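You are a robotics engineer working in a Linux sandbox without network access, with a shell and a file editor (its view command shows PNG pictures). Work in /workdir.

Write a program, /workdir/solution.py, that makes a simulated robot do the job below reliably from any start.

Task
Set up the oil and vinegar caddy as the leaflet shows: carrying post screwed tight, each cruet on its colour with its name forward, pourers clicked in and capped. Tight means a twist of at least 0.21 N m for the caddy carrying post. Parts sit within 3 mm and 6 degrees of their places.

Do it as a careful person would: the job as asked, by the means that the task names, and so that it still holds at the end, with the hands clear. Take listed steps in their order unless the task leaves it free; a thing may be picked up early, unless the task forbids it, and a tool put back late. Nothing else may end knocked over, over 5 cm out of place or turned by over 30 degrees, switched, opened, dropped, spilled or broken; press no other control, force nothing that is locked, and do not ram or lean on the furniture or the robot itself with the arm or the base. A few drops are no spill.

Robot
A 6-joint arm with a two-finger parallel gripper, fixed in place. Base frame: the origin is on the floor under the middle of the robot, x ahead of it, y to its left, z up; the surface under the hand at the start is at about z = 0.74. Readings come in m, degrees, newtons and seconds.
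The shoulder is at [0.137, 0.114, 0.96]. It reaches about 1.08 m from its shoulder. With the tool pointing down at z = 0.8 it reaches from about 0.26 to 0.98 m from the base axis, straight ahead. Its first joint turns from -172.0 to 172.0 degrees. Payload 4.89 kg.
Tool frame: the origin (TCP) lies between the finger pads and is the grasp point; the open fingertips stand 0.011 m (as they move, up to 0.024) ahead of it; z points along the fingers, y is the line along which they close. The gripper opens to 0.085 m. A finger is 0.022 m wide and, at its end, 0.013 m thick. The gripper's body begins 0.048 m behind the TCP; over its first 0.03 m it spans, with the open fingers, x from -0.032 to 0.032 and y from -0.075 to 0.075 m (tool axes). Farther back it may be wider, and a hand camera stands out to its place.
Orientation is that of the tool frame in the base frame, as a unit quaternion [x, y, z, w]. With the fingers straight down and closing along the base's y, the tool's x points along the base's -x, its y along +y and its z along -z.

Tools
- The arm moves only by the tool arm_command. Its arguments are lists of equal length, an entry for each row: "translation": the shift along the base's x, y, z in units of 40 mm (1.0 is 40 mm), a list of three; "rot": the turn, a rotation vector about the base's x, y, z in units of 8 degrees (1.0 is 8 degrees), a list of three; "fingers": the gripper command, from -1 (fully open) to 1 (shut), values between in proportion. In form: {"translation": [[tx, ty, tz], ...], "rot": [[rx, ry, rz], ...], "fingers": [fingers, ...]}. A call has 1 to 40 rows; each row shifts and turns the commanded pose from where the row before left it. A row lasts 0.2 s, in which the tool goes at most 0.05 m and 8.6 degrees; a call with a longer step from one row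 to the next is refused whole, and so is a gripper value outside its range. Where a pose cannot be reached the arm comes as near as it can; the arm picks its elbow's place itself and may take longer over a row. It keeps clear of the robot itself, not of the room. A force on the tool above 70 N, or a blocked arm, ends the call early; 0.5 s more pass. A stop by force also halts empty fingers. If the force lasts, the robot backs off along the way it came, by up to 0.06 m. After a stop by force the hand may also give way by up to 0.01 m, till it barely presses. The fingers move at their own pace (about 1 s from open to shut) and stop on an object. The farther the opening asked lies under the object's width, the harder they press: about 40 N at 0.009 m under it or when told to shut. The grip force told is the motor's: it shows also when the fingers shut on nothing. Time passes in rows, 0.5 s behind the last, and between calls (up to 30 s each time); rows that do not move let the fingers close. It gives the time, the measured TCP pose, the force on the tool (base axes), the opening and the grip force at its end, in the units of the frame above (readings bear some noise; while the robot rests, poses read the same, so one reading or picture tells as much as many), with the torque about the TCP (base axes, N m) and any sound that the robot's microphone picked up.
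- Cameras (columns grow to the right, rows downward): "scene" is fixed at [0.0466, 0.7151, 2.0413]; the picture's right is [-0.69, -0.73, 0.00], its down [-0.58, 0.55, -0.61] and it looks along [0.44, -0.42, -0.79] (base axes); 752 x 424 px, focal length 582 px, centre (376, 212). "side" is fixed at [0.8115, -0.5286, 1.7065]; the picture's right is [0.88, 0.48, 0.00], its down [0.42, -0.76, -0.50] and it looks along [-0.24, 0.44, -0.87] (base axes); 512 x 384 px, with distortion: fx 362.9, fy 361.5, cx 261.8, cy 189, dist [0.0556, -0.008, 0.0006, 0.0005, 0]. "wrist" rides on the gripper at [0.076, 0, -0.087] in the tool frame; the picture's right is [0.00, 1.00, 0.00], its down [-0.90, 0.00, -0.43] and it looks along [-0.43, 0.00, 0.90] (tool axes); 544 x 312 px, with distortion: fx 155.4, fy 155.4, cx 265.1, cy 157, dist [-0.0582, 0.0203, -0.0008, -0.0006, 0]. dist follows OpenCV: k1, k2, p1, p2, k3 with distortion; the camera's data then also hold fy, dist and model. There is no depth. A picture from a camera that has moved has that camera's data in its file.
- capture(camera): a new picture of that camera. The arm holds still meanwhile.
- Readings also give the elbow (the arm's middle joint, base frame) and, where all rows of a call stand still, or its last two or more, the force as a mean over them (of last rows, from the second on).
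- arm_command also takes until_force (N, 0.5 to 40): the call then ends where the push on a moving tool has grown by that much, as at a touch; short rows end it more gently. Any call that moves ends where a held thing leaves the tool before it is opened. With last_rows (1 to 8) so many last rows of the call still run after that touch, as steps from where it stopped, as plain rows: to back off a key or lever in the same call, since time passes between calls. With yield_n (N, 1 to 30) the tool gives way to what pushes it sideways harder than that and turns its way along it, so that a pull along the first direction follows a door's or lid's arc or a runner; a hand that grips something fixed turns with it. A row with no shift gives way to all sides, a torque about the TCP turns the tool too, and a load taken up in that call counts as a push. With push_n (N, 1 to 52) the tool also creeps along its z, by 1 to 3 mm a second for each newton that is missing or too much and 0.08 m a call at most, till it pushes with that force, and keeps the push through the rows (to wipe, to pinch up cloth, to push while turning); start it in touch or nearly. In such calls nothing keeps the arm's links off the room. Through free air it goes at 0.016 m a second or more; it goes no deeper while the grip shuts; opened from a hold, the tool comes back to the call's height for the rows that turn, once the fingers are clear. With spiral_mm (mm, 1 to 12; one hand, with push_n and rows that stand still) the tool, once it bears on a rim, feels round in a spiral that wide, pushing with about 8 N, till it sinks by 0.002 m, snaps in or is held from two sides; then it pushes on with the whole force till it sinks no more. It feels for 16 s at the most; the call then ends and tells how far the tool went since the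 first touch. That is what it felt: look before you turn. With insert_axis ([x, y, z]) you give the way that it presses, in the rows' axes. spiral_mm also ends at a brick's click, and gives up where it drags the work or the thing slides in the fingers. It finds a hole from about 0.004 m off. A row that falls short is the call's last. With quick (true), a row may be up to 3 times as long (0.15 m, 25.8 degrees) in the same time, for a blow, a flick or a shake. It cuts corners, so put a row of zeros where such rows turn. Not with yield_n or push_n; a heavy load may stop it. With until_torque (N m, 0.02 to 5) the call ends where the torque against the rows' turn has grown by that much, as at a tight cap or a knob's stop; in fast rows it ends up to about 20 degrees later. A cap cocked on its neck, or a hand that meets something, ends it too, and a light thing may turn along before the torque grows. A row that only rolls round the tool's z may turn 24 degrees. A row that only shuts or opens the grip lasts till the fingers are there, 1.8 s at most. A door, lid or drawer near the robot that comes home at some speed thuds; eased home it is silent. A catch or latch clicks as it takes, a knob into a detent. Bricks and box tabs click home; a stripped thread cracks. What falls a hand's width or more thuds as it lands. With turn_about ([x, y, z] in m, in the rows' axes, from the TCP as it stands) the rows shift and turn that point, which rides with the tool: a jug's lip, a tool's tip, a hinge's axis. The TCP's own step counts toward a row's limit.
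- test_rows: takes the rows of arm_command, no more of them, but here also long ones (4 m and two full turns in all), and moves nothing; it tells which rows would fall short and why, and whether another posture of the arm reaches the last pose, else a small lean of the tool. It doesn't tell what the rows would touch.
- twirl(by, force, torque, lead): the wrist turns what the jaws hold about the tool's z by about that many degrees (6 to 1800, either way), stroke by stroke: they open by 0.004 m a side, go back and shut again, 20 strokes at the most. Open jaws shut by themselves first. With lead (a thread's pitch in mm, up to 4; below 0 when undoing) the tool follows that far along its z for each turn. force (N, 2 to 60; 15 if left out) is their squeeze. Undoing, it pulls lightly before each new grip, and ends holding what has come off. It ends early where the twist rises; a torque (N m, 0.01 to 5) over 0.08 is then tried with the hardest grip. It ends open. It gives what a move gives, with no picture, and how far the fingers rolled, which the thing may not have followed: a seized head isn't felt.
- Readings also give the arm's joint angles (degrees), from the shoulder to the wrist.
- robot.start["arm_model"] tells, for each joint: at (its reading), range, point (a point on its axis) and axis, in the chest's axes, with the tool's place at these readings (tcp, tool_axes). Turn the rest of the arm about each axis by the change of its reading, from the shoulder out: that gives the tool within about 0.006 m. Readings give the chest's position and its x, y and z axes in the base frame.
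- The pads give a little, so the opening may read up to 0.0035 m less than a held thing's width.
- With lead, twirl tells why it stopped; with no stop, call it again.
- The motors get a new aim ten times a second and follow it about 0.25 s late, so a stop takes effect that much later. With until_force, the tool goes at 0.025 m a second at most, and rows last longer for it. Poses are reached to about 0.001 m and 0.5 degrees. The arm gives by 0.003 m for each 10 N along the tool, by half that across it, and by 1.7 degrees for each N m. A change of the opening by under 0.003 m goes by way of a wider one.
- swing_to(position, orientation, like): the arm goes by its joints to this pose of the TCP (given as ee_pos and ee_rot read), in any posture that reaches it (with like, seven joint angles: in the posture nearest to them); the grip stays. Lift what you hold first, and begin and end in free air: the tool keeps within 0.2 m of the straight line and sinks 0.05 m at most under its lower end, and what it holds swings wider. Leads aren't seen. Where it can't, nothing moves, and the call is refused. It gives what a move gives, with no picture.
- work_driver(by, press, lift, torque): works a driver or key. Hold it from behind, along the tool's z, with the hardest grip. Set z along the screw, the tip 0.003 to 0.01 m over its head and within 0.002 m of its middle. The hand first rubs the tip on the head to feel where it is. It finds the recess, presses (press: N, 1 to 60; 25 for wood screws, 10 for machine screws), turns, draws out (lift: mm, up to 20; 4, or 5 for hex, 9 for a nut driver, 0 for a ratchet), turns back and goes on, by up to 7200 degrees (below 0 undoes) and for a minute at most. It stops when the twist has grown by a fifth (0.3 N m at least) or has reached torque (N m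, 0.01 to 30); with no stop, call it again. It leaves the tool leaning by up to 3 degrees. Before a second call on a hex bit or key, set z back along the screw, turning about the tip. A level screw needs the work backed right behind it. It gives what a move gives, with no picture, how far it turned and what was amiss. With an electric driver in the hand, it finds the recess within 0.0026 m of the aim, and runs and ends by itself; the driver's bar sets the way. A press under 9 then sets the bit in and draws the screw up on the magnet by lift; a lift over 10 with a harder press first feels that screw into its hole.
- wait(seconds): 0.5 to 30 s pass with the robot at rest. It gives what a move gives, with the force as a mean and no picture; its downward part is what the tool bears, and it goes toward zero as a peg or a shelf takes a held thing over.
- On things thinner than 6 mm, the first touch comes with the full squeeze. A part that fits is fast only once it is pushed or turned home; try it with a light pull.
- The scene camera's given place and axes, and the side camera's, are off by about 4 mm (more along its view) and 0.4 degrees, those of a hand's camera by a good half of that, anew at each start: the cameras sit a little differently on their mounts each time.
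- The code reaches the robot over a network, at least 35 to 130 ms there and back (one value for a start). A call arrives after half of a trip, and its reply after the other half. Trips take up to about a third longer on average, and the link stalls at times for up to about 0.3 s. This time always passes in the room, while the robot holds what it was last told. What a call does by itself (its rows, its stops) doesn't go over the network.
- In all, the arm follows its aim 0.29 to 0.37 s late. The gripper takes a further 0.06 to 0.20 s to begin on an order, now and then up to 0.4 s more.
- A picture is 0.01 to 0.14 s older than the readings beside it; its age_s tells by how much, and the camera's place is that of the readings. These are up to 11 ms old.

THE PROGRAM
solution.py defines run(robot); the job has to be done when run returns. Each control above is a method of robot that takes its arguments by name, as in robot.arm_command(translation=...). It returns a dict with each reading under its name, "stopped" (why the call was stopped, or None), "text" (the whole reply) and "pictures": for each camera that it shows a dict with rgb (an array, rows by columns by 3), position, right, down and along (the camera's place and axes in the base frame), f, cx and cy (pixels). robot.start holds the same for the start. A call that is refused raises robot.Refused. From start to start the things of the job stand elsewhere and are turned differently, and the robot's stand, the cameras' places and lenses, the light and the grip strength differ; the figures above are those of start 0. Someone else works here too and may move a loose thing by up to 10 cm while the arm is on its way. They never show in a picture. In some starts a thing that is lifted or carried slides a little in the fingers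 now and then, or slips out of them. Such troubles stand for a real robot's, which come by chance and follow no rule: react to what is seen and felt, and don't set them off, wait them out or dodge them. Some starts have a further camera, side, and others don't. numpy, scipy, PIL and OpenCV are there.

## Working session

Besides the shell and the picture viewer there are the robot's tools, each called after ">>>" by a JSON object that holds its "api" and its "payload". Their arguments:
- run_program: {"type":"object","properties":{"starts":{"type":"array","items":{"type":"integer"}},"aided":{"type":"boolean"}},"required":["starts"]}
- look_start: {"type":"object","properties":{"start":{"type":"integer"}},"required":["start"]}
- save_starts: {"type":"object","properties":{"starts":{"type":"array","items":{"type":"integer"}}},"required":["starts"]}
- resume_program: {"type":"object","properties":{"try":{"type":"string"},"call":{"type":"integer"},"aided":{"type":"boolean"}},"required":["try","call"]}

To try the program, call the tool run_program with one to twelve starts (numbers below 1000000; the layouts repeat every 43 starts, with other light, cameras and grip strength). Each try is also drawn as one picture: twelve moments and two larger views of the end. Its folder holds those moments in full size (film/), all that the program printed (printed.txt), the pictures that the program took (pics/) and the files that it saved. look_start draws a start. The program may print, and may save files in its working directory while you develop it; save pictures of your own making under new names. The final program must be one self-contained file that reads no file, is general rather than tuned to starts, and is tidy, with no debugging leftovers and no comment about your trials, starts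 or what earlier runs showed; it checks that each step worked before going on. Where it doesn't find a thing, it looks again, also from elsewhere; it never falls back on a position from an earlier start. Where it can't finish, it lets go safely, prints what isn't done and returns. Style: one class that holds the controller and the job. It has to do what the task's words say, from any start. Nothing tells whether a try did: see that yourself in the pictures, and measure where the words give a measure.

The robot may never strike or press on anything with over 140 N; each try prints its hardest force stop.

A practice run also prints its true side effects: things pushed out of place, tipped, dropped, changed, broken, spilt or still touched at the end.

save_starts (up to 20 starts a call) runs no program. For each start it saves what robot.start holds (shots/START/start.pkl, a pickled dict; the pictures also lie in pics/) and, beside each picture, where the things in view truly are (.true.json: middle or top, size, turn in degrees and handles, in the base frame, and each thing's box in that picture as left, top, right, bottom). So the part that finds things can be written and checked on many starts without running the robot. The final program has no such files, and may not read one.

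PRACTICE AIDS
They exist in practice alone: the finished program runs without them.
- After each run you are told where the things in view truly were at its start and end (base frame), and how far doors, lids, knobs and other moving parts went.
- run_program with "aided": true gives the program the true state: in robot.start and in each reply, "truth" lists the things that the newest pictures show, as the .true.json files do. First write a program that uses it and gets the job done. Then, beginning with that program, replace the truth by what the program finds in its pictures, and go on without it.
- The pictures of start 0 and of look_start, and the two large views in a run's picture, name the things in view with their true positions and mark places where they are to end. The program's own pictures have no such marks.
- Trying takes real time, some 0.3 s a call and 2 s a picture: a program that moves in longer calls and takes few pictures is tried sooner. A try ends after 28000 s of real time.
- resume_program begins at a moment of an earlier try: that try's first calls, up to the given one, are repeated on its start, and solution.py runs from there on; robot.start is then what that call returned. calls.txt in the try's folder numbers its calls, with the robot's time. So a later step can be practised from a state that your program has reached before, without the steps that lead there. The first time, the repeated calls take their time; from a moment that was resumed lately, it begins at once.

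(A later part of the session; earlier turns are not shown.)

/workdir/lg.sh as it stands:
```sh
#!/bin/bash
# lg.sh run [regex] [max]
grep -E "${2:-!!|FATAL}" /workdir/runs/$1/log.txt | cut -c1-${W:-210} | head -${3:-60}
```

>>> {"api": "run_program", "payload": {"starts": [18,2,8,10,11,12], "aided": true}}

```text
start 18: the program ran to its end; ended at 1148 s after 506 calls; force stops 0; side effects: none; picture: runs/024_start18/film.png
truly, at the start (base frame, m): cruet caddy base middle [0.583, 0.109, 0.776], turned -91.0 degrees; black caddy pillar middle [0.797, 0.045, 0.76], turned -55.0 degrees; black caddy pillar middle [0.534, -0.192, 0.76], turned 131.0 degrees; caddy guard rail middle [0.704, 0.103, 0.757], turned -86.0 degrees; green cruet middle [0.668, 0.383, 0.801], turned -30.0 degrees; white dust cap middle [0.795, -0.388, 0.754], turned 49.0 degrees; yellow cruet middle [0.539, 0.333, 0.801], turned 1.0 degrees; white dust cap middle [0.513, -0.145, 0.754], turned -49.0 degrees; blue cruet middle [0.77, 0.477, 0.801], turned -29.0 degrees; white dust cap middle [0.818, -0.218, 0.754], turned 146.0 degrees; red cruet middle [0.829, 0.38, 0.801], turned -62.0 degrees; white dust cap middle [0.553, -0.144, 0.754], turned 76.0 degrees; caddy carrying post middle [0.622, -0.087, 0.753], turned -83.0 degrees; steel pourer middle [0.787, -0.004, 0.764], turned 124.0 degrees; steel pourer middle [0.945, -0.197, 0.764], turned -65.0 degrees; steel pourer middle [0.547, -0.411, 0.764], turned -175.0 degrees
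truly, at the end (base frame, m): cruet caddy base middle [0.583, 0.109, 0.776], turned -91.0 degrees; black caddy pillar middle [0.581, -0.059, 0.782], turned -6.0 degrees; black caddy pillar middle [0.586, 0.278, 0.782], turned 170.0 degrees; caddy guard rail middle [0.705, 0.103, 0.757], turned -86.0 degrees; green cruet middle [0.668, 0.383, 0.801], turned -30.0 degrees; white dust cap middle [0.795, -0.388, 0.754], turned 49.0 degrees; yellow cruet middle [0.539, 0.333, 0.801], turned 1.0 degrees; white dust cap middle [0.513, -0.145, 0.754], turned -49.0 degrees; blue cruet middle [0.77, 0.477, 0.801], turned -29.0 degrees; white dust cap middle [0.818, -0.218, 0.754], turned 146.0 degrees; red cruet middle [0.829, 0.38, 0.801], turned -62.0 degrees; white dust cap middle [0.553, -0.144, 0.754], turned 76.0 degrees; caddy carrying post middle [0.622, -0.087, 0.753], turned -83.0 degrees; steel pourer middle [0.787, -0.004, 0.764], turned 124.0 degrees; steel pourer middle [0.945, -0.197, 0.764], turned -65.0 degrees; steel pourer middle [0.547, -0.411, 0.764], turned -175.0 degrees
the rail: the caddy isn't where it was.
the rail: the caddy isn't where it was.
the rail: the caddy isn't where it was.
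the rail: the caddy isn't where it was.
the rail: the caddy isn't where it was.
the rail: the caddy isn't where it was.
the rail: the caddy isn't where it was.
the rail: the caddy isn't where it was.
Stopped, as the rail didn't work in 8 tries. Not done or not checked: the rail, the post, the green cruet, the yellow cruet, the blue cruet, the red cruet, the green pourer, the yellow pourer, the blue pourer, the red pourer, the green cap, the yellow cap, the blue cap, the red cap.

start 2: the program ran to its end; ended at 1245 s after 529 calls; force stops 0; side effects: none; picture: runs/024_start2/film.png
truly, at the start (base frame, m): cruet caddy base middle [0.433, -0.337, 0.776], turned 46.0 degrees; black caddy pillar middle [0.173, -0.501, 0.76], turned 145.0 degrees; black caddy pillar middle [0.205, -0.794, 0.76], turned -90.0 degrees; caddy guard rail middle [0.556, -0.436, 0.757], turned -131.0 degrees; green cruet middle [0.674, -0.115, 0.801], turned 16.0 degrees; white dust cap middle [0.263, -0.398, 0.754], turned -90.0 degrees; yellow cruet middle [0.906, -0.2, 0.801], turned -63.0 degrees; white dust cap middle [0.231, -0.416, 0.754], turned 125.0 degrees; blue cruet middle [0.597, -0.176, 0.801], turned -140.0 degrees; white dust cap middle [0.397, -0.764, 0.754], turned -18.0 degrees; red cruet middle [0.723, -0.241, 0.801], turned 58.0 degrees; white dust cap middle [0.313, -0.738, 0.754], turned 121.0 degrees; caddy carrying post middle [0.556, -0.433, 0.767], turned 66.0 degrees; steel pourer middle [0.394, -0.493, 0.764], turned 9.0 degrees; steel pourer middle [0.399, -0.252, 0.764], turned -151.0 degrees; steel pourer middle [0.484, -0.756, 0.764], turned -47.0 degrees
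truly, at the end (base frame, m): cruet caddy base middle [0.434, -0.337, 0.776], turned 46.0 degrees; black caddy pillar middle [0.551, -0.217, 0.782], turned -103.0 degrees; black caddy pillar middle [0.316, -0.458, 0.782], turned -85.0 degrees; caddy guard rail middle [0.557, -0.437, 0.757], turned -130.0 degrees; green cruet middle [0.674, -0.115, 0.801], turned 16.0 degrees; white dust cap middle [0.263, -0.398, 0.754], turned -90.0 degrees; yellow cruet middle [0.906, -0.2, 0.801], turned -63.0 degrees; white dust cap middle [0.231, -0.416, 0.754], turned 125.0 degrees; blue cruet middle [0.597, -0.176, 0.801], turned -140.0 degrees; white dust cap middle [0.397, -0.764, 0.754], turned -18.0 degrees; red cruet middle [0.723, -0.241, 0.801], turned 58.0 degrees; white dust cap middle [0.313, -0.738, 0.754], turned 121.0 degrees; caddy carrying post middle [0.835, -0.064, 0.804], turned 125.0 degrees; steel pourer middle [0.394, -0.493, 0.764], turned 9.0 degrees; steel pourer middle [0.399, -0.252, 0.764], turned -151.0 degrees; steel pourer middle [0.484, -0.756, 0.764], turned -47.0 degrees
the rail: the caddy isn't where it was.
the rail: the caddy isn't where it was.
the rail: the caddy isn't where it was.
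the rail: the caddy isn't where it was.
the rail: the caddy isn't where it was.
the rail: the caddy isn't where it was.
the rail: the caddy isn't where it was.
the rail: the caddy isn't where it was.
Stopped, as the rail didn't work in 8 tries. Not done or not checked: the rail, the post, the green cruet, the yellow cruet, the blue cruet, the red cruet, the green pourer, the yellow pourer, the blue pourer, the red pourer, the green cap, the yellow cap, the blue cap, the red cap.

start 8: the program ran to its end; ended at 1384 s after 636 calls; force stops 0; side effects: none; picture: runs/024_start8/film.png
truly, at the start (base frame, m): cruet caddy base middle [0.664, 0.064, 0.776], turned -89.0 degrees; black caddy pillar middle [0.96, -0.296, 0.76], turned 99.0 degrees; black caddy pillar middle [0.758, 0.006, 0.76], turned 115.0 degrees; caddy guard rail middle [0.868, 0.121, 0.757], turned -83.0 degrees; green cruet middle [0.878, 0.367, 0.801], turned -49.0 degrees; white dust cap middle [0.984, -0.209, 0.754], turned 36.0 degrees; yellow cruet middle [0.709, 0.505, 0.801], turned -128.0 degrees; white dust cap middle [0.782, -0.04, 0.754], turned 129.0 degrees; blue cruet middle [0.776, 0.388, 0.801], turned -66.0 degrees; white dust cap middle [0.641, -0.16, 0.754], turned -38.0 degrees; red cruet middle [0.638, 0.444, 0.801], turned 97.0 degrees; white dust cap middle [0.844, -0.11, 0.754], turned 39.0 degrees; caddy carrying post middle [0.598, -0.217, 0.804], turned 176.0 degrees; steel pourer middle [0.915, -0.262, 0.764], turned 110.0 degrees; steel pourer middle [0.761, -0.398, 0.764], turned -99.0 degrees; steel pourer middle [0.7, -0.16, 0.764], turned 156.0 degrees
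truly, at the end (base frame, m): cruet caddy base middle [0.664, 0.064, 0.776], turned -89.0 degrees; black caddy pillar middle [0.667, -0.104, 0.782], turned 85.0 degrees; black caddy pillar middle [0.661, 0.232, 0.782], turned 136.0 degrees; caddy guard rail middle [0.87, 0.122, 0.757], turned -83.0 degrees; green cruet middle [0.878, 0.367, 0.801], turned -49.0 degrees; white dust cap middle [0.984, -0.209, 0.754], turned 36.0 degrees; yellow cruet middle [0.709, 0.505, 0.801], turned -128.0 degrees; white dust cap middle [0.782, -0.04, 0.754], turned 129.0 degrees; blue cruet middle [0.776, 0.388, 0.801], turned -66.0 degrees; white dust cap middle [0.641, -0.16, 0.754], turned -38.0 degrees; red cruet middle [0.638, 0.444, 0.801], turned 97.0 degrees; white dust cap middle [0.844, -0.11, 0.754], turned 39.0 degrees; caddy carrying post middle [0.598, -0.217, 0.804], turned 176.0 degrees; steel pourer middle [0.915, -0.262, 0.764], turned 110.0 degrees; steel pourer middle [0.761, -0.398, 0.764], turned -99.0 degrees; steel pourer middle [0.7, -0.16, 0.764], turned 156.0 degrees
the right pillar: the pillar slipped out of the fingers.
the rail: the caddy isn't where it was.
the rail: the caddy isn't where it was.
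the rail: the caddy isn't where it was.
the rail: the caddy isn't where it was.
the rail: the caddy isn't where it was.
the rail: the caddy isn't where it was.
the rail: the caddy isn't where it was.
the rail: the caddy isn't where it was.
Stopped, as the rail didn't work in 8 tries. Not done or not checked: the rail, the post, the green cruet, the yellow cruet, the blue cruet, the red cruet, the green pourer, the yellow pourer, the blue pourer, the red pourer, the green cap, the yellow cap, the blue cap, the red cap.

start 10: the program ran to its end; ended at 1163 s after 507 calls; force stops 0; side effects: none; picture: runs/024_start10/film.png
truly, at the start (base frame, m): cruet caddy base middle [0.605, 0.066, 0.776], turned -87.0 degrees; black caddy pillar middle [0.513, -0.189, 0.76], turned 163.0 degrees; black caddy pillar middle [0.539, -0.25, 0.76], turned -152.0 degrees; caddy guard rail middle [0.736, 0.09, 0.757], turned -90.0 degrees; green cruet middle [0.665, 0.305, 0.801], turned -97.0 degrees; white dust cap middle [0.505, 0.109, 0.754], turned -102.0 degrees; yellow cruet middle [0.705, 0.551, 0.801], turned -100.0 degrees; white dust cap middle [0.652, -0.404, 0.754], turned -69.0 degrees; blue cruet middle [0.651, 0.466, 0.801], turned 104.0 degrees; white dust cap middle [0.92, -0.17, 0.754], turned 154.0 degrees; red cruet middle [0.743, 0.35, 0.801], turned 157.0 degrees; white dust cap middle [0.87, -0.252, 0.754], turned -153.0 degrees; caddy carrying post middle [0.797, -0.056, 0.804], turned -133.0 degrees; steel pourer middle [0.705, -0.446, 0.764], turned -142.0 degrees; steel pourer middle [0.502, 0.048, 0.764], turned 39.0 degrees; steel pourer middle [0.545, -0.409, 0.764], turned 119.0 degrees
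truly, at the end (base frame, m): cruet caddy base middle [0.605, 0.066, 0.776], turned -87.0 degrees; black caddy pillar middle [0.596, 0.234, 0.782], turned 177.0 degrees; black caddy pillar middle [0.614, -0.101, 0.782], turned -169.0 degrees; caddy guard rail middle [0.738, 0.09, 0.757], turned -90.0 degrees; green cruet middle [0.665, 0.305, 0.801], turned -97.0 degrees; white dust cap middle [0.505, 0.109, 0.754], turned -102.0 degrees; yellow cruet middle [0.705, 0.551, 0.801], turned -100.0 degrees; white dust cap middle [0.652, -0.404, 0.754], turned -69.0 degrees; blue cruet middle [0.651, 0.466, 0.801], turned 104.0 degrees; white dust cap middle [0.92, -0.17, 0.754], turned 154.0 degrees; red cruet middle [0.743, 0.35, 0.801], turned 157.0 degrees; white dust cap middle [0.87, -0.252, 0.754], turned -153.0 degrees; caddy carrying post middle [0.797, -0.056, 0.804], turned -133.0 degrees; steel pourer middle [0.705, -0.446, 0.764], turned -142.0 degrees; steel pourer middle [0.502, 0.048, 0.764], turned 39.0 degrees; steel pourer middle [0.545, -0.409, 0.764], turned 119.0 degrees
the rail: the caddy isn't where it was.
the rail: the caddy isn't where it was.
the rail: the caddy isn't where it was.
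the rail: the caddy isn't where it was.
the rail: the caddy isn't where it was.
the rail: the caddy isn't where it was.
the rail: the caddy isn't where it was.
the rail: the caddy isn't where it was.
Stopped, as the rail didn't work in 8 tries. Not done or not checked: the rail, the post, the green cruet, the yellow cruet, the blue cruet, the red cruet, the green pourer, the yellow pourer, the blue pourer, the red pourer, the green cap, the yellow cap, the blue cap, the red cap.

start 11: the program ran to its end; ended at 1227 s after 530 calls; force stops 0; side effects: none; picture: runs/024_start11/film.png
truly, at the start (base frame, m): cruet caddy base middle [0.564, 0.085, 0.776], turned -93.0 degrees; black caddy pillar middle [0.536, -0.377, 0.76], turned 116.0 degrees; black caddy pillar middle [0.535, -0.216, 0.76], turned -124.0 degrees; caddy guard rail middle [0.714, 0.116, 0.757], turned -93.0 degrees; green cruet middle [0.593, 0.495, 0.801], turned 120.0 degrees; white dust cap middle [0.817, -0.106, 0.754], turned 3.0 degrees; yellow cruet middle [0.661, 0.347, 0.801], turned 120.0 degrees; white dust cap middle [0.531, -0.275, 0.754], turned 55.0 degrees; blue cruet middle [0.475, 0.437, 0.801], turned -26.0 degrees; white dust cap middle [0.664, -0.397, 0.754], turned 89.0 degrees; red cruet middle [0.499, 0.33, 0.801], turned 119.0 degrees; white dust cap middle [0.732, -0.411, 0.754], turned -19.0 degrees; caddy carrying post middle [0.49, -0.321, 0.804], turned 111.0 degrees; steel pourer middle [0.76, -0.166, 0.764], turned -31.0 degrees; steel pourer middle [0.482, -0.041, 0.764], turned -15.0 degrees; steel pourer middle [0.53, -0.13, 0.764], turned -90.0 degrees
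truly, at the end (base frame, m): cruet caddy base middle [0.564, 0.085, 0.776], turned -93.0 degrees; black caddy pillar middle [0.555, -0.083, 0.782], turned 104.0 degrees; black caddy pillar middle [0.572, 0.253, 0.782], turned -107.0 degrees; caddy guard rail middle [0.714, 0.117, 0.757], turned -93.0 degrees; green cruet middle [0.593, 0.495, 0.801], turned 120.0 degrees; white dust cap middle [0.817, -0.106, 0.754], turned 3.0 degrees; yellow cruet middle [0.661, 0.347, 0.801], turned 120.0 degrees; white dust cap middle [0.531, -0.275, 0.754], turned 55.0 degrees; blue cruet middle [0.475, 0.437, 0.801], turned -26.0 degrees; white dust cap middle [0.664, -0.397, 0.754], turned 89.0 degrees; red cruet middle [0.499, 0.33, 0.801], turned 119.0 degrees; white dust cap middle [0.732, -0.411, 0.754], turned -19.0 degrees; caddy carrying post middle [0.49, -0.321, 0.804], turned 111.0 degrees; steel pourer middle [0.76, -0.166, 0.764], turned -31.0 degrees; steel pourer middle [0.482, -0.041, 0.764], turned -15.0 degrees; steel pourer middle [0.53, -0.13, 0.764], turned -90.0 degrees
the rail: the caddy isn't where it was.
the rail: the caddy isn't where it was.
the rail: the caddy isn't where it was.
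the rail: the caddy isn't where it was.
the rail: the caddy isn't where it was.
the rail: the caddy isn't where it was.
the rail: the caddy isn't where it was.
the rail: the caddy isn't where it was.
Stopped, as the rail didn't work in 8 tries. Not done or not checked: the rail, the post, the green cruet, the yellow cruet, the blue cruet, the red cruet, the green pourer, the yellow pourer, the blue pourer, the red pourer, the green cap, the yellow cap, the blue cap, the red cap.

start 12: the program ran to its end; ended at 1316 s after 586 calls; force stops 0; side effects: none; picture: runs/024_start12/film.png
truly, at the start (base frame, m): cruet caddy base middle [0.568, 0.177, 0.776], turned -80.0 degrees; black caddy pillar middle [0.523, -0.165, 0.76], turned 78.0 degrees; black caddy pillar middle [0.528, -0.217, 0.76], turned 169.0 degrees; caddy guard rail middle [0.703, 0.15, 0.757], turned -86.0 degrees; green cruet middle [0.721, 0.492, 0.801], turned 114.0 degrees; white dust cap middle [0.53, -0.262, 0.754], turned 62.0 degrees; yellow cruet middle [0.57, 0.476, 0.801], turned -147.0 degrees; white dust cap middle [0.596, -0.157, 0.754], turned -29.0 degrees; blue cruet middle [0.576, 0.603, 0.801], turned -18.0 degrees; white dust cap middle [0.671, -0.351, 0.754], turned 155.0 degrees; red cruet middle [0.709, 0.417, 0.801], turned -111.0 degrees; white dust cap middle [0.99, -0.114, 0.754], turned 37.0 degrees; caddy carrying post middle [0.813, -0.071, 0.804], turned -76.0 degrees; steel pourer middle [0.511, -0.11, 0.764], turned 57.0 degrees; steel pourer middle [0.793, -0.327, 0.764], turned 128.0 degrees; steel pourer middle [0.966, -0.257, 0.764], turned -20.0 degrees
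truly, at the end (base frame, m): cruet caddy base middle [0.567, 0.177, 0.776], turned -79.0 degrees; black caddy pillar middle [0.536, 0.342, 0.782], turned 125.0 degrees; black caddy pillar middle [0.598, 0.012, 0.782], turned -160.0 degrees; caddy guard rail middle [0.703, 0.15, 0.757], turned -86.0 degrees; green cruet middle [0.721, 0.492, 0.801], turned 114.0 degrees; white dust cap middle [0.53, -0.262, 0.754], turned 62.0 degrees; yellow cruet middle [0.57, 0.476, 0.801], turned -147.0 degrees; white dust cap middle [0.596, -0.157, 0.754], turned -29.0 degrees; blue cruet middle [0.576, 0.603, 0.801], turned -18.0 degrees; white dust cap middle [0.671, -0.351, 0.754], turned 155.0 degrees; red cruet middle [0.709, 0.417, 0.801], turned -111.0 degrees; white dust cap middle [0.99, -0.114, 0.754], turned 37.0 degrees; caddy carrying post middle [0.813, -0.071, 0.804], turned -76.0 degrees; steel pourer middle [0.511, -0.11, 0.764], turned 57.0 degrees; steel pourer middle [0.793, -0.327, 0.764], turned 128.0 degrees; steel pourer middle [0.966, -0.257, 0.764], turned -20.0 degrees
the left pillar: the pillar doesn't go in.
the rail: the caddy isn't where it was.
the rail: the caddy isn't where it was.
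the rail: the caddy isn't where it was.
the rail: the caddy isn't where it was.
the rail: the caddy isn't where it was.
the rail: the caddy isn't where it was.
the rail: the caddy isn't where it was.
the rail: the caddy isn't where it was.
Stopped, as the rail didn't work in 8 tries. Not done or not checked: the rail, the post, the green cruet, the yellow cruet, the blue cruet, the red cruet, the green pourer, the yellow pourer, the blue pourer, the red pourer, the green cap, the yellow cap, the blue cap, the red cap.
```

```bash
cd /workdir; ./lg.sh 024_start10 'set_in|!!' 40; echo ------; ./lg.sh 024_start12 'set_in|!!|pillar' 40
```

```text
[91|35] set_in ('pillar', None, -168) hover 0.83 [-0.9  0.   0. ] click False fast True base@[606.1  67.2 775.9] t0 L0.00 S0.00 err[ 1.1  1.2 -0.1] t0 dyaw 0.1
[121|42] set_in ('pillar', None, 168) hover 0.83 [-0.2  0.3  0. ] click False fast True base@[606.   67.4 775.9] t0 L0.00 S0.00 err[ 1.   1.4 -0.1] t0 dyaw 0.1
[143|49] !! set_in RuntimeError("the caddy isn't where it was")  set_in
[155|51] !! check_seat RuntimeError("the caddy isn't where it was")  check_seat
[202|74] !! check_seat RuntimeError("the caddy isn't where it was")  check_seat
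[252|97] !! check_seat RuntimeError("the caddy isn't where it was")  check_seat
[302|120] !! check_seat RuntimeError("the caddy isn't where it was")  check_seat
[352|143] !! check_seat RuntimeError("the caddy isn't where it was")  check_seat
[402|166] !! check_seat RuntimeError("the caddy isn't where it was")  check_seat
[452|189] !! check_seat RuntimeError("the caddy isn't where it was")  check_seat
[502|212] !! check_seat RuntimeError("the caddy isn't where it was")  check_seat
------
[71|33] inspect pillar@[ 522.3 -164.7  760. ] t0 L0.69 S0.99 err[-0.7  0.3 -0. ] t0
[79|34] pick pillar gap 12 tilt 0 w 17.9 F 29.0 inhand [ 1.8  0.  36.7]
[83|35]    held pillar@[536.8 342.6 822.5] t0 L0.00 S0.00 err[-3.2 -2.4 10.5] t4
[89|35] !! set_in RuntimeError("the pillar doesn't go in")  set_in
[97|35] put_down pillar [ 522.1 -164.7  740. ]
[101|37]    seen pillar@[535.  337.1 783.6] t0 L-0.75 S0.36 err[ 12.  503.1  23.6] t0
[101|37] !! check_seat RuntimeError("the pillar doesn't sit in its place")  check_seat
[150|61] inspect pillar@[ 522.2 -165.8  760. ] t0 L0.69 S1.00 err[-0.8  0.2 -0. ] t0
[158|62] pick pillar gap 12 tilt 0 w 17.8 F 28.7 inhand [-0.   0.  36.3]
[162|63]    held pillar@[532.6 342.  824.4] t0 L0.00 S0.00 err[-0.4 -0.   0.4] t0
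[170|63] set_in ('pillar', None, -168) hover 0.88 [-0.4 -0.3  0. ] click False fast True base@[565.5 177.7 776. ] t0 L0.00 S0.00 err[-0.5  0.7 -0. ] t0 dyaw -0.2
[174|65] check_seat off [ 0.2 -0.   0.5] pillar@[534.5 342.7 782.5] t0 L0.63 S1.00 err[-1.5  0.7  0.5] t0
[174|65] mount ('pillar', None, -168) t 393.9 cpu 87
[180|68] inspect pillar@[ 526.9 -216.9  760. ] t0 L0.71 S0.99 err[-1.1  0.1 -0. ] t0
[188|69] pick pillar gap 12 tilt 0 w 18.1 F 28.7 inhand [-0.9  0.  36.3]
[192|70]    held pillar@[597.   14.7 824.6] t0 L0.00 S0.00 err[-1.   0.7 -0.4] t0
[200|70] set_in ('pillar', None, 168) hover 0.89 [-0.2 -0.1  0. ] click False fast True base@[565.7 177.8 776. ] t0 L0.00 S0.00 err[-1.3  0.8 -0. ] t0 dyaw -0.3
[204|72] check_seat off [ 0.1 -0.1  0. ] pillar@[597.2  12.4 782. ] t0 L0.66 S1.00 err[-0.8  0.4  0. ] t0
[204|72] mount ('pillar', None, 168) t 449.5 cpu 92
[222|77] !! set_in RuntimeError("the caddy isn't where it was")  set_in
[234|79]    seen pillar@[597.2  12.4 782. ] t0 L0.66 S1.00 err[-0.8  0.4  0. ] t0
[234|79] !! check_seat RuntimeError("the caddy isn't where it was")  check_seat
[281|102]    seen pillar@[597.2  12.4 782. ] t0 L0.66 S1.00 err[-0.8  0.4  0. ] t0
[281|102] !! check_seat RuntimeError("the caddy isn't where it was")  check_seat
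[331|125]    seen pillar@[597.2  12.4 782. ] t0 L0.66 S1.00 err[-0.8  0.4  0. ] t0
[331|125] !! check_seat RuntimeError("the caddy isn't where it was")  check_seat
[381|148]    seen pillar@[597.2  12.4 782. ] t0 L0.66 S1.00 err[-0.8  0.4  0. ] t0
[381|148] !! check_seat RuntimeError("the caddy isn't where it was")  check_seat
[431|171]    seen pillar@[597.2  12.4 782. ] t0 L0.66 S1.00 err[-0.8  0.4  0. ] t0
[431|171] !! check_seat RuntimeError("the caddy isn't where it was")  check_seat
[481|194]    seen pillar@[597.2  12.4 782. ] t0 L0.66 S1.00 err[-0.8  0.4  0. ] t0
[481|194] !! check_seat RuntimeError("the caddy isn't where it was")  check_seat
[531|217]    seen pillar@[597.2  12.4 782. ] t0 L0.66 S1.00 err[-0.8  0.4  0. ] t0
[531|217] !! check_seat RuntimeError("the caddy isn't where it was")  check_seat
[581|240]    seen pillar@[597.2  12.4 782. ] t0 L0.66 S1.00 err[-0.8  0.4  0. ] t0
[581|240] !! check_seat RuntimeError("the caddy isn't where it was")  check_seat
```

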